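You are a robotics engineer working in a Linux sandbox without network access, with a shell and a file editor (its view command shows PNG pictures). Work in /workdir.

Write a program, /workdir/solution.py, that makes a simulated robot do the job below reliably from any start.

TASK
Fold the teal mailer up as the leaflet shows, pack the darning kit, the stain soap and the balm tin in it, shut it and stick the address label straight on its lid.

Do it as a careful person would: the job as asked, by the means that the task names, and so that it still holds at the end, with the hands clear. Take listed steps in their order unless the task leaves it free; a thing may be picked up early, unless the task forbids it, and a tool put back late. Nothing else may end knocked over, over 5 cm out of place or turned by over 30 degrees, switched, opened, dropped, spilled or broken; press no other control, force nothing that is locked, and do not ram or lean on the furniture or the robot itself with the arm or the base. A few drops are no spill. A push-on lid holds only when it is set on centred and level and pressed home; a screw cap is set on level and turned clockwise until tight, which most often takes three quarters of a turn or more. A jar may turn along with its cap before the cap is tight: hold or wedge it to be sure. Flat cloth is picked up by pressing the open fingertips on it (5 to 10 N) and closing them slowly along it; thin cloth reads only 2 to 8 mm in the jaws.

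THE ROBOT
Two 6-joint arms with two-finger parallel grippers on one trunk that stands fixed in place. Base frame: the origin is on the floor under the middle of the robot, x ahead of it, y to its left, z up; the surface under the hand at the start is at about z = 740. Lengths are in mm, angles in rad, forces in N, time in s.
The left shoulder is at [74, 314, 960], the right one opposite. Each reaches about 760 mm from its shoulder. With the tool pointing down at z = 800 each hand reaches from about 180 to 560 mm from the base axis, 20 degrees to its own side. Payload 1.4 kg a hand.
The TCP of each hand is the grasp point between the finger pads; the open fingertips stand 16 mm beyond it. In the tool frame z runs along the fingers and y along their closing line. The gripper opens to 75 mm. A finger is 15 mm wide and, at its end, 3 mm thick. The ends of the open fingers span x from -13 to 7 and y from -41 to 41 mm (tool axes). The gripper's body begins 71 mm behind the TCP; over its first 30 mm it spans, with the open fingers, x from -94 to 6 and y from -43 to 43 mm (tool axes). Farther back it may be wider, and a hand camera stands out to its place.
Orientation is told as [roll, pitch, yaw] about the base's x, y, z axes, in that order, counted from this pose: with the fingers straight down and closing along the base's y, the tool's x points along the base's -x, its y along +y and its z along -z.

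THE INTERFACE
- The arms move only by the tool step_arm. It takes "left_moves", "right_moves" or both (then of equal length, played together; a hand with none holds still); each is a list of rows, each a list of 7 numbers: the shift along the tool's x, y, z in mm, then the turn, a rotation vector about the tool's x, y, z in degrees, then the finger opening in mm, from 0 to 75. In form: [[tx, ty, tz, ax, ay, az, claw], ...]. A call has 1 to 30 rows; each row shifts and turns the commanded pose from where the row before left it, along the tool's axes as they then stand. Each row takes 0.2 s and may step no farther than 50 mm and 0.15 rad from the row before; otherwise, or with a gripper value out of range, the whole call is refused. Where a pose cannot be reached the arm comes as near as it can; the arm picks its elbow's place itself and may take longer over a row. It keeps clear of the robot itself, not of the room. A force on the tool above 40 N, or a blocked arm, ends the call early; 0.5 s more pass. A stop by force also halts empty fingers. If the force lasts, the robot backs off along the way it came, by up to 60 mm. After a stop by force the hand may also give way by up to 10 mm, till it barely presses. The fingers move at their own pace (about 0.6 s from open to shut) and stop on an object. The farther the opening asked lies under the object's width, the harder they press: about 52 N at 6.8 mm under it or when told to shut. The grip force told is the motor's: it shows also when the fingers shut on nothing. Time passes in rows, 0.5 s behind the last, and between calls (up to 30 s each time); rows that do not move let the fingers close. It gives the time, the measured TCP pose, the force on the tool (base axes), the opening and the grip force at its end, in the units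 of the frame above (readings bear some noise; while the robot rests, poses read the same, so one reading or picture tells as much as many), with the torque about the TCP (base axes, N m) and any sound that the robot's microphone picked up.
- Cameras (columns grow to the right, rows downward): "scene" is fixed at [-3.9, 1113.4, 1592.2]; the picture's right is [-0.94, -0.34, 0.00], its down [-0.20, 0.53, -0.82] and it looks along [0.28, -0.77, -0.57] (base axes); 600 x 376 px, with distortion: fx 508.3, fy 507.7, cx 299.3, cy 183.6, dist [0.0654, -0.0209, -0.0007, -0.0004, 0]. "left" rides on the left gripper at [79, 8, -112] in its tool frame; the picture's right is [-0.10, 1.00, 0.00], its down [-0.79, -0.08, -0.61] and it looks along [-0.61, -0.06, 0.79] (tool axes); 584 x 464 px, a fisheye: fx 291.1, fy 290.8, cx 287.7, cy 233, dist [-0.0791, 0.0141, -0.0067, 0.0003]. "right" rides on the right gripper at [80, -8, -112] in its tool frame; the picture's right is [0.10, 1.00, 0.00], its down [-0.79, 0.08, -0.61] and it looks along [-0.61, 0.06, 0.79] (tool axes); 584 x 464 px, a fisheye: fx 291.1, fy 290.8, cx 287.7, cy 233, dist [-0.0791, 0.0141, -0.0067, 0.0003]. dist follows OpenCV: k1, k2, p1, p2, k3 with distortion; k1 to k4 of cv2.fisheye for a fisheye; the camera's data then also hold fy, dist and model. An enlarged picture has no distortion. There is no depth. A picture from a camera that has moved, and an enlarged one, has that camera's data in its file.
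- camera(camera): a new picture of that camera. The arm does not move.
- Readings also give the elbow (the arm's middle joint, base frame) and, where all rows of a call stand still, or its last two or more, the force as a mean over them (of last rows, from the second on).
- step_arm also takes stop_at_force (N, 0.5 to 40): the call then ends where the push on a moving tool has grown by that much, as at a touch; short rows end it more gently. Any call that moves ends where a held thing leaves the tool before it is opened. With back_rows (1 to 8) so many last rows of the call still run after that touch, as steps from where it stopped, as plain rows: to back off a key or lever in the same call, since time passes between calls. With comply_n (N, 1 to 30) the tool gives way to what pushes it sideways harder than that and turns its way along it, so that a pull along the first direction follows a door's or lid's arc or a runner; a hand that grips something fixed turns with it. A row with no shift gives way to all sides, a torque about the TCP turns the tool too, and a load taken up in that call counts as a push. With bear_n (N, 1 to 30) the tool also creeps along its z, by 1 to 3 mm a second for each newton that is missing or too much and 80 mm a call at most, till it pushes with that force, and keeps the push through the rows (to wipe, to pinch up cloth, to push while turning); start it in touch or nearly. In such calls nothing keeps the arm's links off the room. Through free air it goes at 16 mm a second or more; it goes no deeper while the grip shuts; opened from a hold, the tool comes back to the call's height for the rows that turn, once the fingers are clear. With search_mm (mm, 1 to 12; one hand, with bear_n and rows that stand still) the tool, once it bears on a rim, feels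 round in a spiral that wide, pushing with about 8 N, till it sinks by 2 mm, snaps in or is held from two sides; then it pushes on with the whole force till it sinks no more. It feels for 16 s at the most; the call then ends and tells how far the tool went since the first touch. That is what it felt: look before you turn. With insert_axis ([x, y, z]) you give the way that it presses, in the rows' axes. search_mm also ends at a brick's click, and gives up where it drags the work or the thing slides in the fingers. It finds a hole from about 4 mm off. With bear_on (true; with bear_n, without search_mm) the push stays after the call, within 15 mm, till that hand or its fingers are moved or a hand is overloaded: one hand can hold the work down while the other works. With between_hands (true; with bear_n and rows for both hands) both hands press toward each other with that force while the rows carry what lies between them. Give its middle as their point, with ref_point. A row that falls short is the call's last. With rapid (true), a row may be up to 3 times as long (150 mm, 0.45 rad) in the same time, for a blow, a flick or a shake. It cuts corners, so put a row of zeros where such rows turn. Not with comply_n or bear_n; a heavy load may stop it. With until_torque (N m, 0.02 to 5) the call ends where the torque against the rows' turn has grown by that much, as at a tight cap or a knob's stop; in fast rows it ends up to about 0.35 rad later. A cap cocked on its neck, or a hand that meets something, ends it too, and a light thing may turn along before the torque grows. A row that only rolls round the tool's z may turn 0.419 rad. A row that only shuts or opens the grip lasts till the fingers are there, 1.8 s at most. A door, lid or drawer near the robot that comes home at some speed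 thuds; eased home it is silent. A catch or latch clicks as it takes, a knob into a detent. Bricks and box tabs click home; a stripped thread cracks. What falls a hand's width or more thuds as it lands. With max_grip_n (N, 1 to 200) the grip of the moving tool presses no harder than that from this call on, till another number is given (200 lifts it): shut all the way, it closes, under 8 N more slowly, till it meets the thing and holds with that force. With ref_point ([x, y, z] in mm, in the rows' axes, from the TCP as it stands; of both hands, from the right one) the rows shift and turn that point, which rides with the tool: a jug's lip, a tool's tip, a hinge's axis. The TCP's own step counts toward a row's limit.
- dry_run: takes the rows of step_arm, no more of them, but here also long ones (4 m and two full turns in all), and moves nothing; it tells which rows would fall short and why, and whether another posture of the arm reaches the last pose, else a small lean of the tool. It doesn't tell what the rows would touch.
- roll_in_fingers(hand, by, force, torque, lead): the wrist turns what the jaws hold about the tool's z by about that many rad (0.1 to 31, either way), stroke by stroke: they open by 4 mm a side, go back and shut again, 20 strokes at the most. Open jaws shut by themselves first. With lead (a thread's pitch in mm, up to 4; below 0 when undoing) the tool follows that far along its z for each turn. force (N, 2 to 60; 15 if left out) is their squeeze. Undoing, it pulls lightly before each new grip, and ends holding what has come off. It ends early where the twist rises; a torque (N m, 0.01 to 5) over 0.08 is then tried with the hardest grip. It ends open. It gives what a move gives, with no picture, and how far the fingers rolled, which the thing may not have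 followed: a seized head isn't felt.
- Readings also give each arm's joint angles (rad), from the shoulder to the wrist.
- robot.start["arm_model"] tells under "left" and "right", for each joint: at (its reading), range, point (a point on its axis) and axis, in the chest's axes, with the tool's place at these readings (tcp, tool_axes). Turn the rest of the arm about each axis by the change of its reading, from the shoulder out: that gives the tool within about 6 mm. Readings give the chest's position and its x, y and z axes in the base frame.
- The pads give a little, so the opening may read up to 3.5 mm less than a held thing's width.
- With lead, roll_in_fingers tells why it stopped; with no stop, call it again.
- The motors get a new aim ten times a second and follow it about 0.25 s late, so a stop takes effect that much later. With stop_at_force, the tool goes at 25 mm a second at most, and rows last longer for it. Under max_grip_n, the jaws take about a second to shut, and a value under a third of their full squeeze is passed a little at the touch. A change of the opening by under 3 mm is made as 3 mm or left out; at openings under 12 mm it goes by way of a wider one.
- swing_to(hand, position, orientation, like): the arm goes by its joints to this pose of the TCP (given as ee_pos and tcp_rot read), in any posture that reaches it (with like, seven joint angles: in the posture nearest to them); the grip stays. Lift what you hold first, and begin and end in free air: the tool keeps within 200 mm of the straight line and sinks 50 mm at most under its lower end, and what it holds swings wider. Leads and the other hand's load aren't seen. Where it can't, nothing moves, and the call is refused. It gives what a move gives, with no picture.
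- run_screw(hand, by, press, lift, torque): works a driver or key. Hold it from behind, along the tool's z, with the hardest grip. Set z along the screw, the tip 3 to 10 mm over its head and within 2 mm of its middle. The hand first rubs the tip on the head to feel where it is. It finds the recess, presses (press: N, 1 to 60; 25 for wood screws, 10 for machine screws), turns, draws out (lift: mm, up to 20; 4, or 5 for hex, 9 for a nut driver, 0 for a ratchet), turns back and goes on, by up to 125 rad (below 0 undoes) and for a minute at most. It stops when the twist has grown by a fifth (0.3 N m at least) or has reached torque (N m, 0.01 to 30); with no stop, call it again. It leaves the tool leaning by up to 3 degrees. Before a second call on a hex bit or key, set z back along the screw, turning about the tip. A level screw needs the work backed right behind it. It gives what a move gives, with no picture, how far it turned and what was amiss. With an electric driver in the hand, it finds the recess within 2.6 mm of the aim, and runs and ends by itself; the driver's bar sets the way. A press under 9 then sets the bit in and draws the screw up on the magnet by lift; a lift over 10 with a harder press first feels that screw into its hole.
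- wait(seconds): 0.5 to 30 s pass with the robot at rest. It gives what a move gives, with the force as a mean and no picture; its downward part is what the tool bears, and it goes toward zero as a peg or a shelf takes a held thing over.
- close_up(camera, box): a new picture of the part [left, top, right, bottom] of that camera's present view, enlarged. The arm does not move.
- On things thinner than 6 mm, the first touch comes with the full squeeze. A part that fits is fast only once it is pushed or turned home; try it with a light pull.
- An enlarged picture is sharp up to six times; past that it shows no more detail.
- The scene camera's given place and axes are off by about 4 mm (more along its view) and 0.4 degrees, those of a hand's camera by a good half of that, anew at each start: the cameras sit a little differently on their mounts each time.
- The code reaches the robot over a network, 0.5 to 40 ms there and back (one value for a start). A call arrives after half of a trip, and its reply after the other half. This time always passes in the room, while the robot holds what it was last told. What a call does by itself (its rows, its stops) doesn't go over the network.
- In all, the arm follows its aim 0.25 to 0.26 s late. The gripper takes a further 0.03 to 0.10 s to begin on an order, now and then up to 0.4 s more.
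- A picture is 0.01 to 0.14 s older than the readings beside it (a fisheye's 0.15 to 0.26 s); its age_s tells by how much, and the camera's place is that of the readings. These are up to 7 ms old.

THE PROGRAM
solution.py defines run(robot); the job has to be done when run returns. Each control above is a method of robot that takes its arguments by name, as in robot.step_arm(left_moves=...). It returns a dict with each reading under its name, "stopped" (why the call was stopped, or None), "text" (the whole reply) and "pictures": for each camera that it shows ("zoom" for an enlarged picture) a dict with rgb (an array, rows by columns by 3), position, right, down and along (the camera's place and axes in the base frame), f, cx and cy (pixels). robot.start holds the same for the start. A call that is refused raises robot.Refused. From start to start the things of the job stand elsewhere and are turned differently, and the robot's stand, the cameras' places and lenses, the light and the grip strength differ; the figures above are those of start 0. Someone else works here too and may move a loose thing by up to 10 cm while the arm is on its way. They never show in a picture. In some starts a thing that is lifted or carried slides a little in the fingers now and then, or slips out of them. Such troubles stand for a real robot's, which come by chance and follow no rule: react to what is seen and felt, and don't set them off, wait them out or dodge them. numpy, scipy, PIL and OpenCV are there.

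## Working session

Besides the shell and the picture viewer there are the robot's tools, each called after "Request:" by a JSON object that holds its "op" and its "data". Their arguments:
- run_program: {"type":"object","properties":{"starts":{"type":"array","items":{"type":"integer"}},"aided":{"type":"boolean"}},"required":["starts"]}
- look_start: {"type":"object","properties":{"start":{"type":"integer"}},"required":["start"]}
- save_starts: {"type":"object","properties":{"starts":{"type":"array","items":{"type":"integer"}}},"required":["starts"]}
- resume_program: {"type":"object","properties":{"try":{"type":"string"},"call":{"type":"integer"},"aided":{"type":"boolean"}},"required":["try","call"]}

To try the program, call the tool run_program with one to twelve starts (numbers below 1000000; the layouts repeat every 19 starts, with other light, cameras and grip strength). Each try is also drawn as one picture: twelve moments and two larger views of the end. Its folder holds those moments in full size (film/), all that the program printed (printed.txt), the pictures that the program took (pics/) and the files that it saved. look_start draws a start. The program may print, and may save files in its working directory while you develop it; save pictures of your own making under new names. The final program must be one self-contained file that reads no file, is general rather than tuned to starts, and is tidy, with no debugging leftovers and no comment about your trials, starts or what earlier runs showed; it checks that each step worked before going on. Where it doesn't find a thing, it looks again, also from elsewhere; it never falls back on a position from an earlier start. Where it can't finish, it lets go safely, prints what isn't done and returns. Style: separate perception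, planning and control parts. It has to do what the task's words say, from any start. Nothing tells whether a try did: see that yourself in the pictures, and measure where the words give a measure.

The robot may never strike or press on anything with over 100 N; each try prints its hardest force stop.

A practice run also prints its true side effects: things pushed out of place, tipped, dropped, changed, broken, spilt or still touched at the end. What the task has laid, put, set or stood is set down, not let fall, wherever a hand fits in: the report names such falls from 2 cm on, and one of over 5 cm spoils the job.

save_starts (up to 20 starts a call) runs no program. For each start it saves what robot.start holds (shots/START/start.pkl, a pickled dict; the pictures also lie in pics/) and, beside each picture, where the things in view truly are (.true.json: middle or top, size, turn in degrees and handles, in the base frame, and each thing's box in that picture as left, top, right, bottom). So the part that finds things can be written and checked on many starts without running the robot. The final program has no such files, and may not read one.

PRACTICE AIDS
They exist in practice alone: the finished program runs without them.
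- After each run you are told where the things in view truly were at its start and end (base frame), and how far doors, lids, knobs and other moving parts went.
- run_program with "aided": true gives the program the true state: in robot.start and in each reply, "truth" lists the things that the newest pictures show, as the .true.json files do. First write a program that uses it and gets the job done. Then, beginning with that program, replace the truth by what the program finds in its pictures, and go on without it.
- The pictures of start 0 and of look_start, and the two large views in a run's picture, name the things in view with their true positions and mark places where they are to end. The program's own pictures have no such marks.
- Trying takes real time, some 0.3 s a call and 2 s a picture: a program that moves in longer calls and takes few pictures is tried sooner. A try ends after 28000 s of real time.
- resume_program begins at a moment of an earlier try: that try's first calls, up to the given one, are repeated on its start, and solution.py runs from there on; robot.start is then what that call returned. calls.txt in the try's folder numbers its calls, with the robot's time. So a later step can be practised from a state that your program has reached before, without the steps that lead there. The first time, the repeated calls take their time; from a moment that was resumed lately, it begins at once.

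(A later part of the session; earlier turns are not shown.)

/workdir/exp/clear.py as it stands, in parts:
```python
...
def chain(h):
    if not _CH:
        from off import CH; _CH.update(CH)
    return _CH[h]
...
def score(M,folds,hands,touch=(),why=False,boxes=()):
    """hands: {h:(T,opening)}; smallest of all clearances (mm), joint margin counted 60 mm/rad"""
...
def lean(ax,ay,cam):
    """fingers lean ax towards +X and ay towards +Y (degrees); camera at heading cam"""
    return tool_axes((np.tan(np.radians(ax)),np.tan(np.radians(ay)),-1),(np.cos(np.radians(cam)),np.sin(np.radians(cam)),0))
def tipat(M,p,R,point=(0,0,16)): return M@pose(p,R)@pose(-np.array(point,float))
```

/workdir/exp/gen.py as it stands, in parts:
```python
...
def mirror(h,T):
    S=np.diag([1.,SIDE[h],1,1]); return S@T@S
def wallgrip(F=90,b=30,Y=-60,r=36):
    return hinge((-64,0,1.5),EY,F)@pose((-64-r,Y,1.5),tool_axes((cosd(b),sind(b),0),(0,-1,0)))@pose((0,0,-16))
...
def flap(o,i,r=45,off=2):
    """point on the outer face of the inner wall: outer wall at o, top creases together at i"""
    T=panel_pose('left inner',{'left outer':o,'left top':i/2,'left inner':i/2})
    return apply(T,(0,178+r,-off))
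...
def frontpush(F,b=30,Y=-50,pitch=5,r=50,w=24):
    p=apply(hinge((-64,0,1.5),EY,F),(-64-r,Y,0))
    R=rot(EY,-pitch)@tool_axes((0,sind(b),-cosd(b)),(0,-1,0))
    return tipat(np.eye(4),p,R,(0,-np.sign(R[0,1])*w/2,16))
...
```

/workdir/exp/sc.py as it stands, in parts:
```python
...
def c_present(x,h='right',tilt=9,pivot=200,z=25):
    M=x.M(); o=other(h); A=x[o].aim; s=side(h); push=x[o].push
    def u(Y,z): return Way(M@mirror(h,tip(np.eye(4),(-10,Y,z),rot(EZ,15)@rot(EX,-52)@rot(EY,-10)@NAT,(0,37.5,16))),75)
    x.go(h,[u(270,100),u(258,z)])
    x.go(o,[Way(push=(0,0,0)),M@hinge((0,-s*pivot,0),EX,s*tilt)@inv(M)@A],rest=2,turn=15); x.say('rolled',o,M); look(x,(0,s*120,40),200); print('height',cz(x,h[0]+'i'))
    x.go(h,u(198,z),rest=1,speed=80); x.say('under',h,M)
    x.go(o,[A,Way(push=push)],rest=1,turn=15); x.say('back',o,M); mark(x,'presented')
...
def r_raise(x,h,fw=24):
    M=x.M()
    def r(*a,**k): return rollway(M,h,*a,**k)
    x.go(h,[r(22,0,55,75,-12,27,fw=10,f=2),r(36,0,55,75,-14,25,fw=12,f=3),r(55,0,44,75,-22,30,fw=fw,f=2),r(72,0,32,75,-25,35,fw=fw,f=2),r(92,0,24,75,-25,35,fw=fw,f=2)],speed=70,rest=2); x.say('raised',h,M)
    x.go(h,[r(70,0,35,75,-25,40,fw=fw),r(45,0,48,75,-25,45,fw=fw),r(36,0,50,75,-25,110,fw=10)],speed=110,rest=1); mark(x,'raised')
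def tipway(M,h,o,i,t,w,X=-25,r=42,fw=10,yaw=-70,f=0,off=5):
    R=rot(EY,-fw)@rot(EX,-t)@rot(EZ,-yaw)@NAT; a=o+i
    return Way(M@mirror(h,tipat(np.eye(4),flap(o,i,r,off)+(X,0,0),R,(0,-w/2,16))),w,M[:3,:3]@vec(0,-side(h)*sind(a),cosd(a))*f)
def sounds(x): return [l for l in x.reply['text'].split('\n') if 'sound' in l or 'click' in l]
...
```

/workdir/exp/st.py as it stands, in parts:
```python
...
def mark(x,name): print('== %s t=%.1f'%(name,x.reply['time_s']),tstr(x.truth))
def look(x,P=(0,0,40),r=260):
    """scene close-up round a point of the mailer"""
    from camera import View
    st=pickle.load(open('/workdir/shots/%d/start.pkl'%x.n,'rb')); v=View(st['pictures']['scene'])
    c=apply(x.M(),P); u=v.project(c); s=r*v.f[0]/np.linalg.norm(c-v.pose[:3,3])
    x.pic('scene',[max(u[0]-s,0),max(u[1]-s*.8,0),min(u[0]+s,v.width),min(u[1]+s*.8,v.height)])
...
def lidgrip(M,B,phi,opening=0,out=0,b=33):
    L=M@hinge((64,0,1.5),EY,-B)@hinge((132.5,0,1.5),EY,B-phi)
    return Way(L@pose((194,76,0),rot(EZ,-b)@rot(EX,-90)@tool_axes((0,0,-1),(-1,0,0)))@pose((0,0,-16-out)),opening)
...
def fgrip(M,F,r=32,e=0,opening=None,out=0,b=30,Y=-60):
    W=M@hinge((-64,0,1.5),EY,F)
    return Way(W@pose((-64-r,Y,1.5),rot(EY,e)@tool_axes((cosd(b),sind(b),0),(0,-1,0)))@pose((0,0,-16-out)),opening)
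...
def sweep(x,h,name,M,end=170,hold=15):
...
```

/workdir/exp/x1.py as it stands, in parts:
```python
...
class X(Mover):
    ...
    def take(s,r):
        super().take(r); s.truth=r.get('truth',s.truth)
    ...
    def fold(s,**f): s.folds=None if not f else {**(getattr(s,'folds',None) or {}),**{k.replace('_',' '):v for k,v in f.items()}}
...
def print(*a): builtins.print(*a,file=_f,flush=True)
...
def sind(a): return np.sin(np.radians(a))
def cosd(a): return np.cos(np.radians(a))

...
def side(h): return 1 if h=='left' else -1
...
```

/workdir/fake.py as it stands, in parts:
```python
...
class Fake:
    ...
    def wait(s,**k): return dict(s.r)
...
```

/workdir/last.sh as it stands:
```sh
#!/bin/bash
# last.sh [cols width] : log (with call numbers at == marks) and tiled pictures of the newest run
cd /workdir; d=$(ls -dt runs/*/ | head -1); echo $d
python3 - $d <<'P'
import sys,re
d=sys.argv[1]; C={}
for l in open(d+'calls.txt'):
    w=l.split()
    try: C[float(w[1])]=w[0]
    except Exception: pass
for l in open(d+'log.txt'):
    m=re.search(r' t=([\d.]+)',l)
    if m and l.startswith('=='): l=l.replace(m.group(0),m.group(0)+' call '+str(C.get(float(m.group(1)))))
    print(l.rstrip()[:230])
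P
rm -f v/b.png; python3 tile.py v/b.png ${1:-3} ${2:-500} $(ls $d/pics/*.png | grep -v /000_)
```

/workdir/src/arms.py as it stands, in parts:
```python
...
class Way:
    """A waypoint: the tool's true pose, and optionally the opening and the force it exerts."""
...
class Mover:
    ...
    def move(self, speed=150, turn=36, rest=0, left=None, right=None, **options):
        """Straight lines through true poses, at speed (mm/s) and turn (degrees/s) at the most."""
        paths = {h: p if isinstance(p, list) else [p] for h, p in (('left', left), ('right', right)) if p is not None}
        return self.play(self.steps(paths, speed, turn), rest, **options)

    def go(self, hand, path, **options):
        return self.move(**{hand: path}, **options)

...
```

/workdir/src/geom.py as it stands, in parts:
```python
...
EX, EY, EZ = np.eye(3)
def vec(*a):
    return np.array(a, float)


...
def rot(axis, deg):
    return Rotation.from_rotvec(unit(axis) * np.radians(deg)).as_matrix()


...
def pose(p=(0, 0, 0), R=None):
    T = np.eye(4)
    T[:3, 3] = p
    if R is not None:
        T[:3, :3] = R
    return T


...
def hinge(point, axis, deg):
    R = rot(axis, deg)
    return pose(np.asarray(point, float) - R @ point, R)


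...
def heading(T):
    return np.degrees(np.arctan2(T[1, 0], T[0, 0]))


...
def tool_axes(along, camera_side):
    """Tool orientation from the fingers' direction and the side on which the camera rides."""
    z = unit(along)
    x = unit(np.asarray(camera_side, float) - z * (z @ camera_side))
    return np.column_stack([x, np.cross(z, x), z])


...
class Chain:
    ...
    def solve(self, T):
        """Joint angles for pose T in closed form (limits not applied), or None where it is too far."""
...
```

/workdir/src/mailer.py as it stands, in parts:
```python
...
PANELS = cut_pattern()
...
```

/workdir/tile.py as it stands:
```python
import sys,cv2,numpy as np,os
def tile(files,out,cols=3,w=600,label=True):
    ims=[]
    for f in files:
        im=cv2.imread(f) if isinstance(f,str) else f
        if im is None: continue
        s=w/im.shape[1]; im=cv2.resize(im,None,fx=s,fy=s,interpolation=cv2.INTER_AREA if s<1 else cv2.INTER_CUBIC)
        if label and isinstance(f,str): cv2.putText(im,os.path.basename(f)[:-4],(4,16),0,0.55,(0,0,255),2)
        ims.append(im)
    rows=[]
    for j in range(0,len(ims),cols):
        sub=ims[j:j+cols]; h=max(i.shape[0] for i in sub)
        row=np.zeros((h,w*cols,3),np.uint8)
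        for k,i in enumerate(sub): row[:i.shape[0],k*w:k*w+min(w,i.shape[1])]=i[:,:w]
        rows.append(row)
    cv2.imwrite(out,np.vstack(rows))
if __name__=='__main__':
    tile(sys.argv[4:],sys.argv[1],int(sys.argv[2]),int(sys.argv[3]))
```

```bash
cd /workdir && ./last.sh 3 500
```

```text
runs/047_start9/
raised tip [-33.5  64.6 126.9] err [-2.3 -3.5  1.2] F [-1.7  1.9 -1.2] w75.0 | [418.0, 52.0, 745.0] 6 t2 B=88.7 lfe=87.4 li=4.8 lo=82.8 lt=11.7 lw=2.1 rbe=93.2 rfe=92.9 ro=1.7 rt=1.2 rw=1.1
== raised t=260.4 call 88 [418.0, 52.0, 743.0] 6 t1 B=88.9 F=75.8 li=1.4 lt=6.8 rbe=92.8 rfe=92.9 ri=1.3 ro=1 rt=1.2 rw=1.1
roll tip [ -9.7 201.   64.4] err [0.1 1.1 0.6] F [0.2 0.5 0.5] w0.0 | [418.0, 52.0, 743.0] 6 t1 B=89 lfe=87.4 li=1.4 lo=36.7 lt=6.8 rbe=92.8 rfe=92.9 ri=1.3 ro=0.8 rt=1.2 rw=1.1
roll tip [-21.6 100.7 116.5] err [-1.6 -4.4 -0.3] F [-0.8  1.1 -0.9] w0.0 | [417.0, 51.0, 743.0] 7 t1 B=89.1 lfe=88.8 li=2.9 lo=87.5 lt=9.5 lw=2.1 rbe=93.4 rfe=92.9 ro=0.8 rt=1.2 rw=1.1
roll tip [-30.5  62.5 101.7] err [-0.6 -0.5 -2.1] F [-2.5  3.1  2. ] w0.0 | [409.0, 43.0, 742.0] 12 t0 B=89.2 lbe=90 lfe=93.2 li=13.7 lo=90.4 lt=35.6 lw=2.1 rbe=98.2 rfe=92.9 ro=0.7 rt=1.2
roll tip [-59.9  65.8  95.6] err [ 7.5 -4.1 -1.1] F [3.  0.1 1.3] w75.0 | [407.0, 42.0, 742.0] 13 t0 B=89.3 lbe=90 lfe=94.2 li=11.6 lo=90.4 lt=42.5 rbe=99.2 rfe=92.9 ro=0.7 rt=1.2 rw=1.1
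roll tip [-54.5  57.1  87.6] err [ 7.6 -5.4 20. ] F [-6.4  7.5 23.4] w74.5 | [407.0, 42.0, 741.0] 13 t0 B=89.4 F=84.9 lbe=90.1 lfe=135.1 li=7.4 lo=90.4 lt=46.2 rbe=99.2 rfe=92.9 ro=0.7 rt=1.2
roll tip [-54.8  56.7  68.4] err [-8.1 -0.2 -1.2] F [-4.9  2.3 10. ] w36.2 | [415.0, 41.0, 741.0] 10 t0 B=90.3 F=79.7 lbe=89.8 lfe=98.9 li=10.2 lo=90.3 lt=72.5 rbe=97.4 rfe=92.8 ro=0.4 rt=1.2
roll tip [-37.5  59.2  63.4] err [ 8.7 -4.3 21.6] F [-9.   5.8 23.6] w35.9 | [425.0, 38.0, 741.0] 6 t0 B=90.7 F=80.2 lbe=90 lfe=99 li=10.9 lo=90.4 lt=73.3 rbe=95 rfe=92.8 ro=0.4 rt=1.2
== trapped t=275.7 call 96 [425.0, 38.0, 741.0] 6 t0 B=90.7 F=80.2 lbe=90 lfe=99 li=10.9 lo=90.4 lt=73.3 rbe=95 rfe=92.8 ro=0.4 rt=1.2
pinch tip [-16.2 103.4  44.7] err [ 7.   8.8 -1. ] F [0.7 0.2 0.3] w60.4 | [458.0, 62.0, 741.0] -14 t0 F=52.3 lfe=88.4 li=29.3 lo=51.2 rbe=73.5 rfe=92.8 ri=1.2 ro=0.4 rt=1.1 rw=-4.6
    []
pinch tip [-17.4 101.8  30.4] err [ 2.8  8.8 -3.2] F [ 2.5 -2.1  0.1] w35.9 | [458.0, 62.0, 741.0] -14 t0 F=43 lfe=88 li=29.3 lo=50.9 rbe=73.5 rfe=92.8 ri=1.2 ro=0.4 rt=1.1 rw=-4.7
    []
pinch tip [-13.4  95.3  26.9] err [ 6.2 -3.   1.2] F [ 2.2 -1.9 -0. ] w11.5 | [458.0, 62.0, 742.0] -14 t0 F=50.4 lfe=88 li=29.3 lo=50.9 rbe=73.5 rfe=92.8 ri=1.2 ro=0.4 rt=1.1 rw=-4.7
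    []
pinch tip [-14.3  96.   26.7] err [ 5.3 -2.5  1. ] F [ 1.  -0.5  0.5] w0.0 | [458.0, 62.0, 742.0] -14 t0 F=53.1 lfe=88 li=29.3 lo=50.9 rbe=73.6 rfe=92.8 ri=1.2 ro=0.4 rt=1.1 rw=-4.7
    []
down tip [-28.  103.7   5.2] err [ -7.6   5.  -20.1] F [ 1.9 -1.1  2.8] w0.0 | [438.0, 60.0, 741.0] -5 t0 F=62.3 lbe=88.4 lfe=87.7 lo=48.7 lt=36.9 rbe=81.7 rfe=92.7 ri=1.1 rt=1.1 rw=-3.8
    []
== pinched t=285.1 call 102 [438.0, 60.0, 741.0] -5 t0 F=62.4 lbe=88.4 lfe=87.7 lo=48.7 lt=36.9 rbe=81.7 rfe=92.7 ri=1.1 rt=1.1 rw=-3.8
== open t=288.2 call 104 [438.0, 60.0, 741.0] -5 t0 F=63.8 lbe=88.4 lfe=70.3 li=28 lo=46.3 lt=35.9 rbe=81.8 rfe=92.7 rt=1.1 rw=-3.9
```

View /workdir/v/b.png

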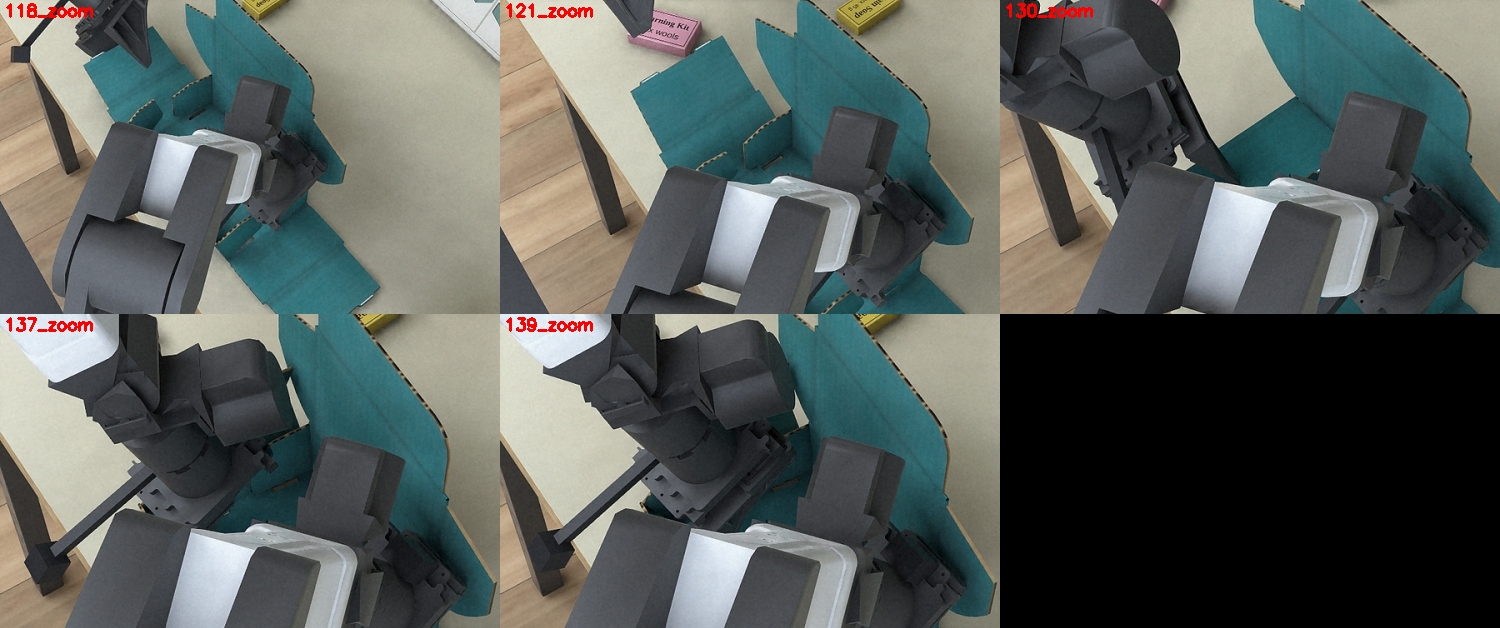

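```bash
cd /workdir && for r in 028 029 032 036 038; do echo "--$r"; grep -E "F=1[2-4][0-9]|B=1[2-4][0-9]|front done|back done|^up" runs/${r}_start9/log.txt | cut -c1-220; done
```

```text
--028
on tip [ 40.  -10.3  51.1] err [ 3.7 -0.3 -1.5] F [4.7 1.8 0.3] w0.0 | [387.0, -29.0, 743.0] 3 t1 B=121 L=8.7 lfe=1 lo=0.7 lw=2.5 rbe=1.3
down tip [ 20.  -13.3  33.9] err [ 5.3 -3.1  2.2] F [ 6.3 -0.6  9.1] w0.0 | [381.0, -31.0, 741.0] 1 t0 B=138.8 L=-6.3 lbe=-5.4 lfe=1 lw=3.5 rbe=-5.4
     tip [-43.6  73.7 109.5] err [ 2.1 -2.  10.7] F [-4.9  6.1  7.6] w2.3 | [381.0, -31.0, 741.0] 1 t0 B=138.8 L=-6.3 lbe=-5.4 lfe=1 lw=3.5 rbe=-5.4
down tip [ 48.3 -14.3  15.2] err [39.9 -4.  10.1] F [ 4.1 -1.   9.6] w0.0 | [390.0, -43.0, 741.0] -1 t0 B=140.9 L=-2.7 lbe=-10 lfe=0.9 lw=8 rbe=-10
     tip [-39.4  64.1 101.2] err [ 14.8 -11.3  32.9] F [-8.1  5.3 13.1] w2.8 | [390.0, -43.0, 741.0] -1 t0 B=140.9 L=-2.7 lbe=-10 lfe=0.9 lw=8 rbe=-10
up tip [ 94.2  76.8 149.3] err [1.2 0.8 3.3] F [-4.1  0.8 -0.5] w2.2 | [377.0, -25.0, 743.0] 5 t1 B=74.3 L=-0.9 lbe=-1.2 lw=1.6 rbe=-1.2 ri=0.6 rt=0.8
--029
over tip [-40.2  76.2  79.5] err [1.5 0.2 2.8] F [0.9 0.3 4.5] w2.3 | [432.0, 5.0, 742.0] -10 t0 B=137.6 F=1 L=13.1 lbe=-3.3 lfe=1.2 lw=1.7 ri=0.6
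held tip [-41.3  76.5  78.1] err [0.4 0.5 1.4] F [0.5 0.2 3.1] w2.3 | [432.0, 5.0, 741.0] -10 t0 B=139.4 F=1 L=11.1 lbe=-7 lfe=1.2 lw=1.6 ri=0.6
up tip [ 40.8  75.2 130.6] err [-0.  -0.8  1.3] F [-3.3 -1.3  0.7] w2.3 | [434.0, 5.0, 742.0] -10 t0 B=100.5 L=2.4 lbe=-1.2 lo=0.6 lw=1.9 rfe=1.1 ri=0.6 rt=0.8
== back done t=76.3 [434.0, 5.0, 742.0] -10 t0 B=100.5 L=2.4 lbe=-1.2 lo=0.6 lw=1.9 rfe=1.1 ri=0.6 rt=0.8
press tip [12.9 27.9 34.2] err [  7.8 -25.6  31. ] F [-2.8  5.5 26.3] w1.4 | [552.0, -54.0, 742.0] 68 t1 B=142.4 L=-74.7 lbe=-10.6 lfe=0.5 lo=0.5 lw=-22.6
--032
--036
== front done t=140.2 [416.0, 45.0, 741.0] 2 t0 B=67.6 F=63.8 L=-0.7 lfe=1.2 lt=0.3 lw=4.7 rfe=1.1
--038
front tip [-20.7 -49.4  34.3] err [  3.8   5.4 -10.2] F [-7.1  2.6  2.7] w24.6 | [428.0, 4.0, 742.0] 40 t0 B=69.8 F=129.2 L=3.1 lbe=0.3 lw=-5 rbe=-1.2 rfe=0.5 rt=0.8
front tip [-17.5 -49.4  31.3] err [-3.7  5.5 -3.3] F [-7.9  2.   9.3] w22.8 | [428.0, 4.0, 741.0] 40 t0 B=69.8 F=135.1 L=3.1 lbe=0.3 lw=-5.1 rbe=-1.2 rfe=-0.9 rt=0.8
held tip [101.5  89.8 123.1] err [ 5.7  3.5 -1.3] F [ 5.   0.3 15.5] w2.5 | [429.0, 4.0, 741.0] 40 t0 B=69.8 F=135.1 L=3.2 lbe=0.3 lw=-5.2 rbe=-1.2 rfe=-1.1 rt=0.8
== front done t=121.1 [423.0, 3.0, 742.0] 37 t1 B=69 F=80 L=4 lbe=0.3 lo=0.5 lw=-2.6 rfe=-1.1 rt=0.8
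```

```bash
cd /workdir
cat >> exp/sc.py <<'E'
def p_roll(x,h,X=-10,fw=20):
    look(x,(0,side(h)*80,60),200); M=x.M()
    def r(o,i,t,w,rr=46,f=0,off=3): return tipway(M,h,o,i,t,w,X,rr,fw,0,f,off)
    for P in ([r(34,0,42,0,95),r(36,0,42,0,42)],[r(55,0,36,0,42,2),r(75,0,25,0,44,2),r(92,0,15,0,46,2)],[r(90,30,12,0,48,4),r(90,65,8,0,48,4)],[r(90,75,0,70,48,4,2)],[r(90,100,-3,66,48,4,1)],[r(90,130,-3,50,48,3,0)],[r(90,155,-2,30,48,2,0)],[r(90,180,0,12,48,0,0)],[Way(opening=0)]):
        x.go(h,P,speed=70,rest=2); x.say('roll',h,M); print('   ',sounds(x)) if sounds(x) else 0
    look(x,(0,side(h)*80,60),160); mark(x,'pinched')
    x.take(x.robot.wait(seconds=5)); x.say('wait',h,M)
    x.go(h,Way(push=(0,0,-15)),rest=2); x.say('down',h,M); print('   ',sounds(x))
    x.go(h,[Way(push=(0,0,0)),Way(opening=40)],rest=3); look(x,(0,side(h)*80,60),160); mark(x,'open')
E
cat > solution.py <<'E'
import sys; sys.path.insert(0,'/workdir/exp')
from sc import *
def run(robot):
    x=X(robot)
    if FAKE:
        x.goal=pose((400,10,740),rot(EZ,-6)); x.move(left=Way(tip(x.goal,(0,280,170),lean(10,-30,150)),0),right=Way(x.goal@wallgrip(90,r=30,Y=-66),0))
    x.pic('scene',[200,150,400,330]); x.fold(back=70,front=90,left_front_ear=88,left_back_ear=88)
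    c_present(x,'left',pivot=159); r_raise(x,'left',16); p_roll(x,'left')
E
python3 fake.py; tail -4 runs/040_start9/log.txt | cut -c1-200; grep -n "==" runs/040_start9/log.txt | cut -c1-200; sed -n 55,58p runs/040_start9/calls.txt | cut -c1-100
```

```text
[('c_present', 52)] {'right finger/front': -2.0}
[('c_present', 53)] {'right finger/front': -2.0, 'right finger/right front ear': 2.0}
[('c_present', 54)] {'right finger/front': -2.0, 'right finger/right front ear': 2.0}
[('c_present', 55)] {'right finger/front': -2.0}
[('r_raise', 90)] {'right finger/front': -2.0}
[('r_raise', 91)] {'right finger/front': -2.0}
[('p_roll', 113)] {'right finger/front': -2.0}
[('p_roll', 113)] {'right finger/front': -2.0}
[('p_roll', 113)] {'right finger/front': -2.0}
[('p_roll', 113)] {'right finger/front': -2.0}
[('p_roll', 113)] {'right finger/front': -2.0}
[('p_roll', 113)] {'right finger/front': -2.0}
[('p_roll', 113)] {'left finger/left front ear': -0.0, 'right finger/front': -2.0}
[('p_roll', 113)] {'left finger/left front ear': -3.0, 'right finger/front': -2.0}
[('p_roll', 113)] {'left finger/left front ear': -3.0, 'right finger/front': -2.0}
[('p_roll', 116)] {'left finger/left front ear': -3.0, 'right finger/front': -2.0}
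[('p_roll', 117)] {'right finger/front': -2.0}
ok 23 calls 37 s
pinch tip [ 25.6 100.7  13.7] err [ 0.6  0.7 -0.3] F [-0.4  0.6  0.3] w27.6 | [414.0, 9.0, 742.0] -8 t0 B=70.2 F=87.9 lbe=79.6 lfe=85.5 lt=0.4 rfe=-1.1 rt=0.7
free tip [ 25.5 100.6  13.5] err [ 0.5  0.6 -0.5] F [0.4 0.3 0.3] w2.8 | [416.0, 10.0, 741.0] -7 t0 B=70.3 F=80.3 lbe=89 lfe=87.1 lt=0.4 rfe=-1.1 ri=0.6 rt=0.7
down tip [ 20.  102.4   8.7] err [-4.7  2.4 -5. ] F [ 0.7  0.8 14.5] w2.8 | [416.0, 10.0, 741.0] -7 t0 B=74.8 F=80.3 lbe=89.1 lfe=87.2 lt=0.4 lw=2.1 rfe=-1.1 ri=0.6
== both t=187.0 [416.0, 10.0, 741.0] -7 t0 B=74.8 F=80.3 lbe=89.1 lfe=87.2 lt=0.4 lw=2.1 rfe=-1.1 ri=0.6
3:== held t=133.5 [410.0, 13.0, 742.0] -5 t0 B=69.6 F=88.1 L=0.3 rbe=-1.2 rfe=-1.1 ri=0.6 ro=0.3 rt=0.8
5:== front ear t=154.2 [410.0, 13.0, 742.0] -6 t0 F=87.9 lbe=0.3 lfe=88 lt=0.4 rbe=-1.2 rfe=-1.1 rt=0.8
7:== back ear t=176.1 [414.0, 9.0, 742.0] -8 t0 F=87.9 lbe=79.6 lfe=85.5 lt=0.4 lw=2.2 rfe=-1.1 rt=0.7
12:== both t=187.0 [416.0, 10.0, 741.0] -7 t0 B=74.8 F=80.3 lbe=89.1 lfe=87.2 lt=0.4 lw=2.1 rfe=-1.1 ri=0.6
55 176.1 s step_arm
56 176.1 s close_up
57 179.2 s step_arm
58 181.6 s step_arm
```

Request:
{"op": "resume_program", "data": {"try": "040_start9", "call": 55, "aided": true}}

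```text
start 9: the program ran to its end; ended at 223 s after 23 calls; force stops 0; side effects: care parcel front is still touched; care parcel left side is still touched; care parcel left inner is still touched; picture: runs/048_start9/film.png
truly, at the start (base frame, mm): teal mailer middle [436.0, 37.0, 741.0], turned -104.0 degrees; darning kit middle [434.0, 381.0, 748.0], turned -53.0 degrees; teal mailer inside top [440.0, 36.0, 743.0], turned -104.0 degrees; stain soap middle [655.0, 276.0, 748.0], turned -172.0 degrees; balm tin middle [629.0, 367.0, 748.0], turned 85.0 degrees; address label middle [432.0, -355.0, 815.0], turned -90.0 degrees; teal mailer left front ear middle [373.0, 185.0, 741.0], turned to -0.0 degrees (shut 90.0, open 0.0); label feeder middle [470.0, -354.0, 777.0], turned -90.0 degrees; teal mailer left wall top middle [478.0, 207.0, 741.0], turned to 0.0 degrees (shut 90.0, open 0.0); teal mailer left inner wall middle [486.0, 243.0, 741.0], turned to 0.0 degrees (shut 90.0, open 0.0); teal mailer left outer wall middle [469.0, 171.0, 741.0], turned to 0.0 degrees (shut 90.0, open 0.0); teal mailer front wall middle [341.0, 60.0, 741.0], turned to 0.0 degrees (shut 90.0, open 0.0); teal mailer right inner wall middle [385.0, -168.0, 741.0], turned to 0.0 degrees (shut 90.0, open 0.0); teal mailer left back ear middle [560.0, 139.0, 741.0], turned to 0.0 degrees (shut 90.0, open 0.0); teal mailer right wall top middle [394.0, -133.0, 741.0], turned to 0.0 degrees (shut 90.0, open 0.0); teal mailer right front ear middle [311.0, -65.0, 741.0], turned to -0.0 degrees (shut 90.0, open 0.0)
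truly, at the end (base frame, mm): teal mailer middle [401.0, 13.0, 741.0], turned -96.0 degrees; teal mailer inside top [405.0, 13.0, 743.0], turned -96.0 degrees; stain soap middle [655.0, 276.0, 748.0], turned -172.0 degrees; balm tin middle [629.0, 367.0, 748.0], turned 85.0 degrees; address label middle [432.0, -355.0, 815.0], turned -90.0 degrees; teal mailer left inner wall middle [409.0, 90.0, 792.0], turned to 109.5 degrees (shut 90.0, open 0.0); teal mailer left wall top middle [412.0, 115.0, 813.0], turned to 27.0 degrees (shut 90.0, open 0.0); teal mailer left outer wall middle [412.0, 116.0, 776.0], turned to 89.3 degrees (shut 90.0, open 0.0); teal mailer left front ear middle [377.0, 116.0, 774.0], turned to 89.5 degrees (shut 90.0, open 0.0); teal mailer right front ear middle [323.0, -108.0, 774.0], turned to -1.1 degrees (shut 90.0, open 0.0); teal mailer left back ear middle [455.0, 108.0, 780.0], turned to 89.4 degrees (shut 90.0, open 0.0); teal mailer front wall middle [337.0, 20.0, 775.0], turned to 89.9 degrees (shut 90.0, open 0.0); teal mailer right outer wall middle [386.0, -124.0, 742.0], turned to 0.7 degrees (shut 90.0, open 0.0); teal mailer back wall middle [472.0, 5.0, 775.0], turned to 76.6 degrees (shut 90.0, open 0.0); teal mailer right wall top middle [382.0, -161.0, 742.0], turned to 1.2 degrees (shut 90.0, open 0.0); teal mailer left lid wing middle [506.0, 120.0, 869.0], turned to 2.1 degrees (shut 90.0, open 0.0)
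truly, parts that move: teal mailer left front ear turns from 90 (shut) to 0 (open) degrees: -0 at the start, -1.1 to 149.5 on the way, 89.5 at the end; teal mailer left wall top turns from 90 (shut) to 0 (open) degrees: 0 at the start, 0 to 49.6 on the way, 27 at the end; teal mailer left inner wall turns from 90 (shut) to 0 (open) degrees: 0 at the start, 0 to 114.6 on the way, 109.5 at the end; teal mailer left outer wall turns from 90 (shut) to 0 (open) degrees: 0 at the start, 0 to 90.6 on the way, 89.3 at the end; teal mailer front wall turns from 90 (shut) to 0 (open) degrees: 0 at the start, 0 to 90 on the way, 89.9 at the end; teal mailer right inner wall turns from 90 (shut) to 0 (open) degrees: 0 at the start, 0 to 2.6 on the way, 1.3 at the end; teal mailer left back ear turns from 90 (shut) to 0 (open) degrees: 0 at the start, 0 to 134.5 on the way, 89.4 at the end; teal mailer right wall top turns from 90 (shut) to 0 (open) degrees: 0 at the start, 0 to 3.4 on the way, 1.2 at the end
```

```bash
cd /workdir && ./last.sh 3 500
```

```text
runs/048_start9/
rolled tip [-74.2 -74.9  43.7] err [ 1.3  0.5 -1.3] F [0.9 1.6 0.4] w2.2 | [401.0, 10.0, 763.0] -6 t8 F=89.5 lbe=79.6 lt=0.4 rbe=-1.2 rfe=-1.1 ri=2.6 ro=1.9 rt=3.4
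height 51.5
under tip [ -4.5 175.6  52. ] err [-0.4 -0.1 -2.6] F [ 2.5  1.6 -2. ] w74.9 | [401.0, 10.0, 763.0] -6 t8 F=89.5 lbe=79.6 lfe=85.5 lt=0.4 rbe=-1.2 rfe=-1.1 ro=1.9 rt=3.4
back tip [-74.9 -70.5  29.8] err [ 0.8 -1.2 -1.6] F [-0.7 -0.1 13.3] w2.2 | [401.0, 13.0, 742.0] -6 t0 F=89.9 lbe=79.6 lfe=85.5 li=6.3 lo=14.4 lt=7.1 lw=2.2 rfe=-1.1 ro=0.7 rt=1.2
== presented t=184.4 call 61 [401.0, 13.0, 742.0] -6 t0 F=89.9 lbe=79.6 lfe=85.5 li=6.3 lo=14.4 lt=7.1 lw=2.2 rfe=-1.1 ro=0.7 rt=1.2
raised tip [-29.4  64.7 128.2] err [-0.3 -3.3  1.8] F [-3.   2.1 -0.7] w75.0 | [400.0, 13.0, 742.0] -6 t0 F=90 lbe=88.7 lfe=89.4 li=5.3 lo=87.7 lt=6 lw=2.1 rfe=-1.1 ro=0.7 rt=1.2
== raised t=191.3 call 64 [400.0, 13.0, 742.0] -6 t0 B=70.3 F=90 li=1.4 lo=40.7 lt=1.3 rbe=-1.2 rfe=-1.1 ri=1.3 ro=0.7 rt=1.2
roll tip [ -9.6 200.3  66.7] err [ 0.3 -0.   0.1] F [0.1 0.6 0.2] w0.0 | [400.0, 13.0, 742.0] -6 t0 F=90 lbe=79.6 lfe=88 li=1.4 lo=40.7 lt=1.3 rbe=-1.2 rfe=-1.1 ro=0.7 rt=1.2
roll tip [-11.3  97.6 124. ] err [-1.3 -5.3  1.3] F [-1.1  1.3 -0.5] w0.0 | [400.0, 13.0, 742.0] -6 t0 F=90 lbe=89.6 lfe=89.6 li=3.5 lo=89.9 lt=4.1 lw=2.1 rfe=-1.1 ro=0.7 rt=1.2
roll tip [-12.8  56.5  96.5] err [-2.7 -1.1 -3.2] F [-1.9  2.6  2. ] w0.0 | [400.0, 13.0, 742.0] -6 t0 B=70.3 F=90 lbe=97.9 lfe=90 li=14.1 lo=90.4 lt=49.6 rfe=-1.1 ro=0.7 rt=1.2
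roll tip [-10.5  76.4  91.1] err [ -0.5 -11.1   0.2] F [-0.  -0.3  2.4] w70.0 | [400.0, 13.0, 742.0] -6 t0 F=90 lbe=98 lfe=89.7 li=27.1 lo=90.1 lt=48 lw=2.1 rfe=-1.1 ro=0.7 rt=1.2
roll tip [-11.4  79.1  69.7] err [-0.7 -3.4  0. ] F [-1.5  0.8  3.2] w67.1 | [400.0, 13.0, 741.0] -6 t0 B=70.4 F=90 lbe=93.2 lfe=89.5 li=64.1 lo=89.1 lt=35.7 rfe=-1.1 ro=0.7 rt=1.2
roll tip [-10.9  83.2  60.8] err [-0.5 -0.6 16.7] F [-2.3  0.  10. ] w49.9 | [400.0, 13.0, 741.0] -6 t0 B=70.6 F=90 lbe=91.3 lfe=89.6 li=90.6 lo=89.9 lt=22.6 rfe=-1.1 ro=0.7 rt=1.2
roll tip [-10.3  86.6  60.6] err [-0.1 -2.6 32. ] F [-6.1  2.4 20.8] w36.5 | [401.0, 13.0, 741.0] -6 t0 B=70.9 F=89.9 lbe=91.3 lfe=98.2 li=104.9 lo=90.6 lt=11.9 rfe=-1.1 ro=0.7 rt=1.2
roll tip [-10.7  89.8  61.6] err [ -0.8 -10.   40.1] F [-7.9  3.  24.1] w29.8 | [401.0, 13.0, 741.0] -6 t0 F=89.9 lbe=90.2 lfe=89.8 li=109.1 lo=90.2 lt=9.5 lw=2.1 rfe=-1.1 ro=0.7 rt=1.2
roll tip [-10.6  91.7  61.4] err [-0.6 -8.3 39.8] F [-7.6  3.4 24.1] w25.6 | [401.0, 13.0, 741.0] -6 t0 F=89.9 lbe=89.6 lfe=89.6 li=112.1 lo=89.9 lt=11.8 lw=2.1 rfe=-1.1 ro=0.7 rt=1.2
== pinched t=212.2 call 74 [401.0, 13.0, 741.0] -6 t0 F=89.9 lbe=89.6 lfe=89.6 li=112.1 lo=89.9 lt=11.8 lw=2.1 rfe=-1.1 ro=0.7 rt=1.2
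wait tip [-10.3  93.4  61.1] err [-0.4 -6.6 39.5] F [-7.6  3.2 24.2] w21.8 | [401.0, 13.0, 741.0] -6 t0 F=89.9 lbe=89.5 lfe=89.6 li=114.6 lo=89.8 lt=15.5 lw=2.1 rfe=-1.1 ro=0.7 rt=1.2
down tip [-14.3  97.1  56.1] err [-4.1 -3.1 34.6] F [-8.7  3.3 36.1] w20.4 | [401.0, 13.0, 741.0] -6 t0 F=89.8 lbe=89.5 lfe=89.6 li=114 lo=89.7 lt=18.7 lw=2.1 rfe=-1.1 ro=0.7 rt=1.2
    []
== open t=222.6 call 78 [401.0, 13.0, 741.0] -6 t0 B=76.6 F=89.9 lbe=89.4 lfe=89.5 li=109.5 lo=89.3 lt=27 rfe=-1.1 ro=0.7 rt=1.2
```

View /workdir/v/b.png

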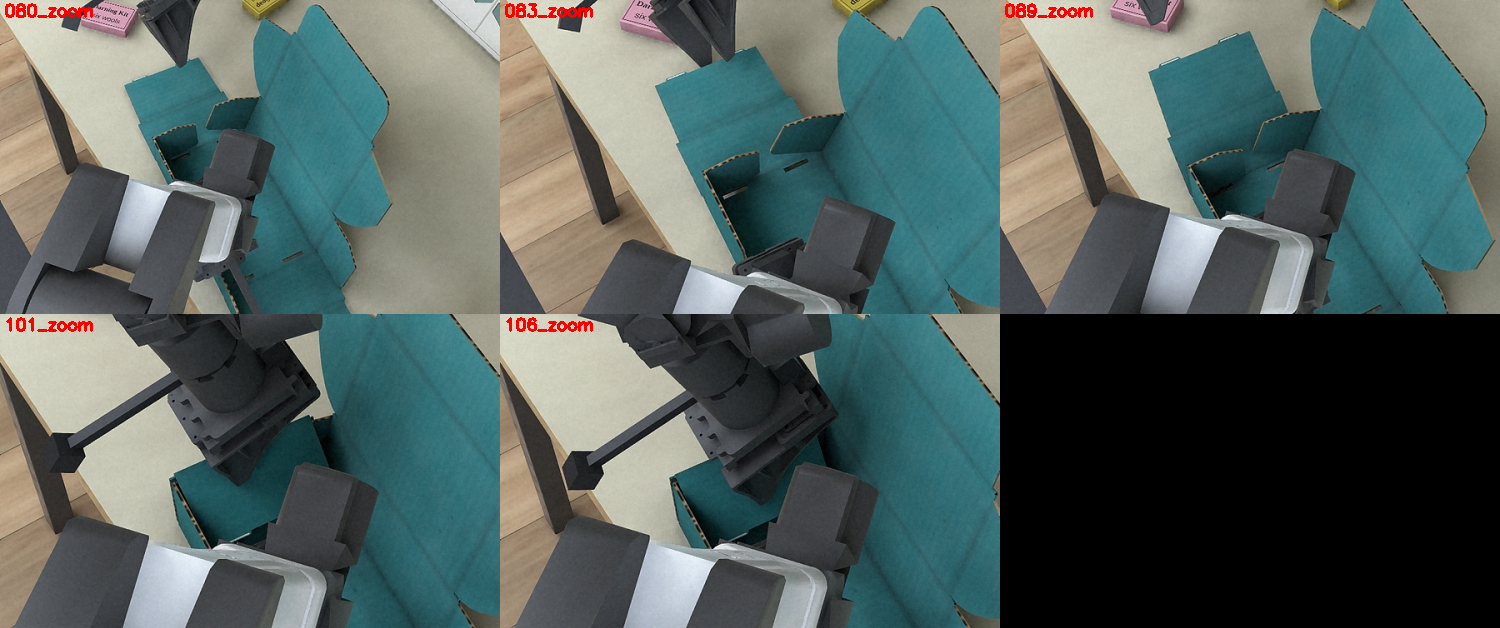

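```bash
cd /workdir
cat > exp/sh.py <<'E'
from sc import *
def bgrip(h,B,r=50,Y=84,b=33,out=0,up=0):
    return hinge((64,0,1.5),EY,-B)@mirror(h,pose((64+r+up,Y,1.5),tool_axes((-sind(b),-cosd(b),0),(1,0,0))))@pose((0,0,-16-out))
def finger(h,o,i,t,w,X=-25,r=46,fw=25,yaw=0,off=3):
    R=rot(EX,-t)@rot(EZ,-yaw)@rot(EY,-fw)@NAT
    return mirror(h,tipat(np.eye(4),flap(o,i,r,off)+(X,0,0),R,(0,-w/2,16)))
def fway(M,h,o,i,t,w,f=0,**k):
    a=o+i; return Way(M@finger(h,o,i,t,w,**k),w,M[:3,:3]@vec(0,-side(h)*sind(a),cosd(a))*f)
E
cat > /tmp/d.py <<'E'
import sys; sys.path.insert(0,'/workdir/exp')
import os; os.chdir('/tmp/fake')
from sh import *
from clear import score,design
from builtins import print
for G in (pose((400,10,740),rot(EZ,33)),pose((410,60,740),rot(EZ,10)),pose((410,60,740),rot(EZ,0)),pose((390,80,740),rot(EZ,-8))):
  print(G[:2,3],heading(G))
  for B in (72,90):
    print(B,[ (b,Y,[ (round(d),t) for d,t in [score(G,{'back':B,'front':80},{'left':(G@bgrip('left',B,50,Y,b),0)},('back','left back ear','left wing','lid') if k else (),True) for k in (1,)]]) for b,Y in((28,86),(33,84),(38,86))])
  f={'back':90,'front':80,'right front ear':88,'right back ear':88}
  for o,i,t,w,fw,yaw in ((15,0,48,0,12,0),(35,0,42,0,12,0),(60,0,32,0,20,0),(90,0,15,0,25,0),(90,60,8,0,25,0),(90,90,0,75,30,-40),(90,140,0,50,30,-40),(90,180,0,10,25,0)):
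    ff={**f,'right outer':o,'right top':i/2,'right inner':i/2}
    print('   ',o,i,score(G,ff,{'left':(G@bgrip('left',90),0),'right':(G@finger('right',o,i,t,w,fw=fw,yaw=yaw),w)},[('left',n) for n in PANELS]+['right inner','right top','right outer'],True))
E
python3 /tmp/d.py; python3 - <<'E'
import re
d='/workdir/runs/038_start9/'
print(open(d+'log.txt').read()[:900]); print(open(d+'calls.txt').read().split('\n')[25:36])
E
```

```text
[400.  10.] 33.0
72 [(28, 86, [(-42, 'left j6')]), (33, 84, [(-37, 'left j6')]), (38, 86, [(-32, 'left j6')])]
90 [(28, 86, [(-34, 'left j6')]), (33, 84, [(-32, 'left j6')]), (38, 86, [(-29, 'left j6')])]
tipped tip [165.5  74.1  88.9] err [-0.  -1.8  5.2] F [-2.7  0.4  1. ] w2.3 | [416.0, 1.0, 769.0] 35 t23 B=64.2 L=-0.7 lbe=0.3 lo=1.7 lt=0.4 lw=1 rfe=1.1
pinch tip [-71.2 -60.1  85.8] err [-0.3 -0.  -0.2] F [-2.9 -0.6  1.8] w5.0 | [423.0, 6.0, 769.0] 36 t25 B=66.5 F=18.1 L=-0.5 lbe=0.3 lfe=1.2 lw=-0.9 rfe=1.1 ro=0.5 rt=0.8
down tip [-55.7 -61.5  43.3] err [10.5 -1.5  9.9] F [-1.8 -1.4  8.6] w5.0 | [423.0, 5.0, 741.0] 37 t0 B=70.9 F=76 L=2 lbe=0.3 lw=-2.4 rbe=-1.2 rfe=1.1 ro=0.5 rt=0.8
down tip [109.2  80.  122.9] err [ 3.2  3.9 -1.4] F [ 5.9  0.2 16.1] w2.4 | [423.0, 5.0, 741.0] 37 t0 B=70.9 F=76 L=2 lbe=0.3 lw=-2.4 rbe=-1.2 rfe=1.1 ro=0.5 rt=0.8
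== front 85 t=96.9 [423.0, 5.0, 741.0] 37 t0 B=70.9 F=76 L=2 lbe=0.3 lw=-2.4 rbe=-1.2 rfe=1.1 ro=0.5 rt=0.8
front tip [-46.2 -47.5  44.3] err [ 7.8  7.2 -4. ] F [-6.8  1.8  0.8] w15.5 | [427.0, 5.0, 742.0] 39 t1 B=70.8 F=94.9 L=3 lbe=0.3 lw=-4.5
['26 76.3 s step_arm', '27 76.4 s close_up', '28 82.9 s step_arm', '29 85.4 s step_arm', '30 93.3 s step_arm', '31 96.9 s step_arm', '32 96.9 s close_up', '33 99.1 s step_arm', '34 100.4 s step_arm', '35 101.6 s step_arm', '36 102.9 s step_arm']Traceback (most recent call last):
  File "/tmp/d.py", line 13, in <module>
    print('   ',o,i,score(G,ff,{'left':(G@bgrip('left',90),0),'right':(G@finger('right',o,i,t,w,fw=fw,yaw=yaw),w)},[('left',n) for n in PANELS]+['right inner','right top','right outer'],True))
                                                                                                                                        ^^^^^^
NameError: name 'PANELS' is not defined
```

```bash
cd /workdir && cat > /tmp/d.py <<'E'
import sys; sys.path.insert(0,'/workdir/exp')
import os; os.chdir('/tmp/fake')
from sh import *
from clear import *
from builtins import print
np.set_printoptions(precision=2)
for G in (pose((400,10,740),rot(EZ,33)),pose((410,60,740),rot(EZ,10)),pose((410,60,740),rot(EZ,0)),pose((400,70,740),rot(EZ,-10)),pose((390,80,740),rot(EZ,-20))):
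  print(G[:2,3],heading(G))
  for B in (72,90):
    print(B,[ (b,chain('left').solve(G@bgrip('left',B,50,84,b))) for b in(33,45)], chain('left').solve(lidgrip(G,B,B).T))
E
python3 /tmp/d.py
```

```text
[400.  10.] 33.0
72 [(33, array([ 0.06,  0.73,  2.48, -0.68,  0.69,  2.68])), (45, array([ 0.09,  0.59,  2.36, -0.17,  0.81,  2.51]))] [ 0.11  0.35  2.13  0.01  0.71 -0.41]
90 [(33, array([ 0.14,  0.72,  2.63, -1.  ,  0.89,  2.59])), (45, array([ 0.19,  0.51,  2.57, -0.54,  1.04,  2.51]))] [ 0.28  0.11  2.42 -0.25  0.99 -0.44]
[410.  60.] 9.999999999999998
72 [(33, array([-0.08,  1.  ,  1.62,  0.7 ,  0.55,  1.73])), (45, array([-0.05,  0.95,  1.55,  0.83,  0.75,  1.75]))] [ 0.03  0.84  1.24  1.05  0.54 -1.19]
90 [(33, array([-0.08,  0.84,  1.95,  0.2 ,  0.58,  1.75])), (45, array([-0.03,  0.74,  1.94,  0.32,  0.8 ,  1.77]))] [ 0.07  0.44  1.87  0.47  0.62 -1.14]
[410.  60.] 0.0
72 [(33, array([-0.05,  1.2 ,  1.19,  1.13,  0.59,  1.49])), (45, array([-0.01,  1.14,  1.15,  1.17,  0.79,  1.56]))] [ 0.07  1.16  0.65  1.54  0.56 -1.44]
90 [(33, array([-0.05,  0.99,  1.6 ,  0.63,  0.58,  1.48])), (45, array([-0.01,  0.88,  1.64,  0.63,  0.79,  1.56]))] [ 0.08  0.62  1.57  0.82  0.58 -1.42]
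[400.  70.] -9.999999999999998
72 [(33, array([-0.02,  1.46,  0.67,  1.58,  0.66,  1.27])), (45, array([0.02, 1.37, 0.7 , 1.53, 0.84, 1.37]))] None
90 [(33, array([-0.04,  1.16,  1.24,  1.05,  0.61,  1.2 ])), (45, array([0.  , 1.02, 1.36, 0.93, 0.8 , 1.33]))] [ 0.09  0.79  1.28  1.2   0.58 -1.73]
[390.  80.] -19.999999999999996
72 [(33, None), (45, None)] None
90 [(33, array([-0.01,  1.38,  0.8 ,  1.45,  0.67,  0.97])), (45, array([0.03, 1.18, 1.03, 1.23, 0.84, 1.13]))] [ 0.11  0.98  0.95  1.57  0.62 -2.  ]
```

```bash
cd /workdir && cat >> exp/sh.py <<'E'
GH=pose((412,60,740),rot(EZ,7))
def known(x,n,d):
    a=np.nan if FAKE else ang(x,n); return d if np.isnan(a) else a
def h_place(x,G=GH):
    M=x.M(); F=known(x,'F',76); x.fold(back=72,front=F)
    x.go('right',[Way(M@wallgrip(F,r=30,Y=-66),25,(0,0,0))],rest=1); x.go('right',Way(opening=0),rest=2); x.say('pinch','right',M)
    A=x['left'].aim; x.go('left',[Way(push=(0,0,0)),Way(opening=50),A@pose((0,0,-100))])
    x.goal=G; x.fold(back=72,front=88); x.go('left',Way(tip(G,(80,250,150),tool_axes((0,-1,-.8),(-1,0,0))),50))
    x.go('right',[Way(G@wallgrip(88,r=30,Y=-66),push=(0,0,-2)),Way(push=(0,0,-8))],speed=60,turn=20,rest=2); x.say('hold','right',G); look(x,(0,0,40),200); mark(x,'placed')
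def h_grip(x):
    M=x.M(); B=known(x,'B',72)
    x.go('left',[Way(M@bgrip('left',B,out=100),50),M@bgrip('left',B)],rest=1); x.go('left',Way(opening=0),rest=2); x.say('pinch','left',M)
    x.go('left',[M@bgrip('left',88),Way(push=(0,0,-15))],speed=60,turn=20,rest=2); x.say('upright','left',M); x.fold(back=88); look(x,(0,0,40),200); mark(x,'back held')
def h_over(x,hold_s=12):
    M=x.M()
    def w(F,f,r=50,w=24): return Way(M@frontpush(F,28,-50,15,r,w),w,M[:3,:3]@(vec(sind(F),0,cosd(F))*f+vec(0,0,-3)*(f>0)))
    x.go('right',Way(opening=24,push=(0,0,0))); x.fold()
    x.go('right',[w(88,5,38,14),w(95,7,46,14),w(110,8),w(125,8),w(142,9)],speed=70,rest=2); x.say('front','right',M)
    x.take(x.robot.wait(seconds=hold_s)); x.say('held','left',M)
    x.go('right',[w(125,4),w(100,2),w(80,0),w(72,0,110)],speed=100,rest=2); look(x,(0,0,40),200); mark(x,'front done')
def h_ears(x,h):
    for n in ('front','back'):
        x.fold(back=90,front=78); sweep(x,h,n,x.M(),165,8)
E
cat > solution.py <<'E'
import sys; sys.path.insert(0,'/workdir/exp')
from sh import *
def run(robot):
    x=X(robot)
    if FAKE:
        x.goal=G=pose((423,5,740),rot(EZ,37)); x.move(left=tip(G,(80,250,150),tool_axes((0,-1,-.8),(-1,0,0))),right=fgrip(G,80,opening=0)); x.go('left',lidgrip(G,72,72))
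    x.pic('scene',[200,150,400,330]); 
    h_place(x); h_grip(x); h_over(x); h_ears(x,'right')
E
python3 fake.py
```

```text
[('h_place', 14)] {'left finger/lid': -3.0, 'left finger/tuck': -1.0, 'left finger/left wing': -3.0}
[('h_place', 14)] {'left finger/lid': -3.0, 'left finger/tuck': -1.0, 'left finger/left wing': -3.0, 'right finger/front': -2.0}
[('h_place', 15)] {'right finger/front': -2.0}
FAIL Trouble('the left hand cannot reach [459. 330. 900.] [-0.4  1.   0.9  1.6  0.7 -0.3]') [('solution.py', 8), ('sh.py', 16)]
```

```bash
cd /workdir && sed -i 's/Way(tip(G,(80,250,150),tool_axes((0,-1,-.8),(-1,0,0))),50)/Way(tip(G,(70,205,135),tool_axes((0.25,-1,-.9),(-1,0,0))),50)/' exp/sh.py && python3 fake.py
```

```text
[('h_place', 14)] {'left finger/lid': -3.0, 'left finger/tuck': -1.0, 'left finger/left wing': -3.0}
[('h_place', 14)] {'left finger/lid': -3.0, 'left finger/tuck': -1.0, 'left finger/left wing': -3.0, 'right finger/front': -2.0}
[('h_place', 15)] {'right finger/front': -2.0}
[('h_place', 17)] {'right finger/front': -6.0, 'right finger/right front ear': -5.0}
[('h_grip', 20)] {'right finger/front': -2.0, 'left cam/left wing': 1.0}
[('h_grip', 20)] {'left finger/left back ear': -2.0, 'left cam/left wing': 1.0, 'right finger/front': -2.0}
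[('h_grip', 21)] {'left finger/left back ear': -9.0, 'left finger/left wing': -1.0, 'right finger/front': -2.0}
[('h_over', 25)] {'left finger/left back ear': -2.0, 'left cam/left wing': 1.0}
FAIL AssertionError([-9.7508, -16.5495, -2.6945, 8.8183, 1.4679, -4.2918, 19.0]) [('solution.py', 8), ('sh.py', 26), ('x1.py', 27), ('fake.py', 15)]
```

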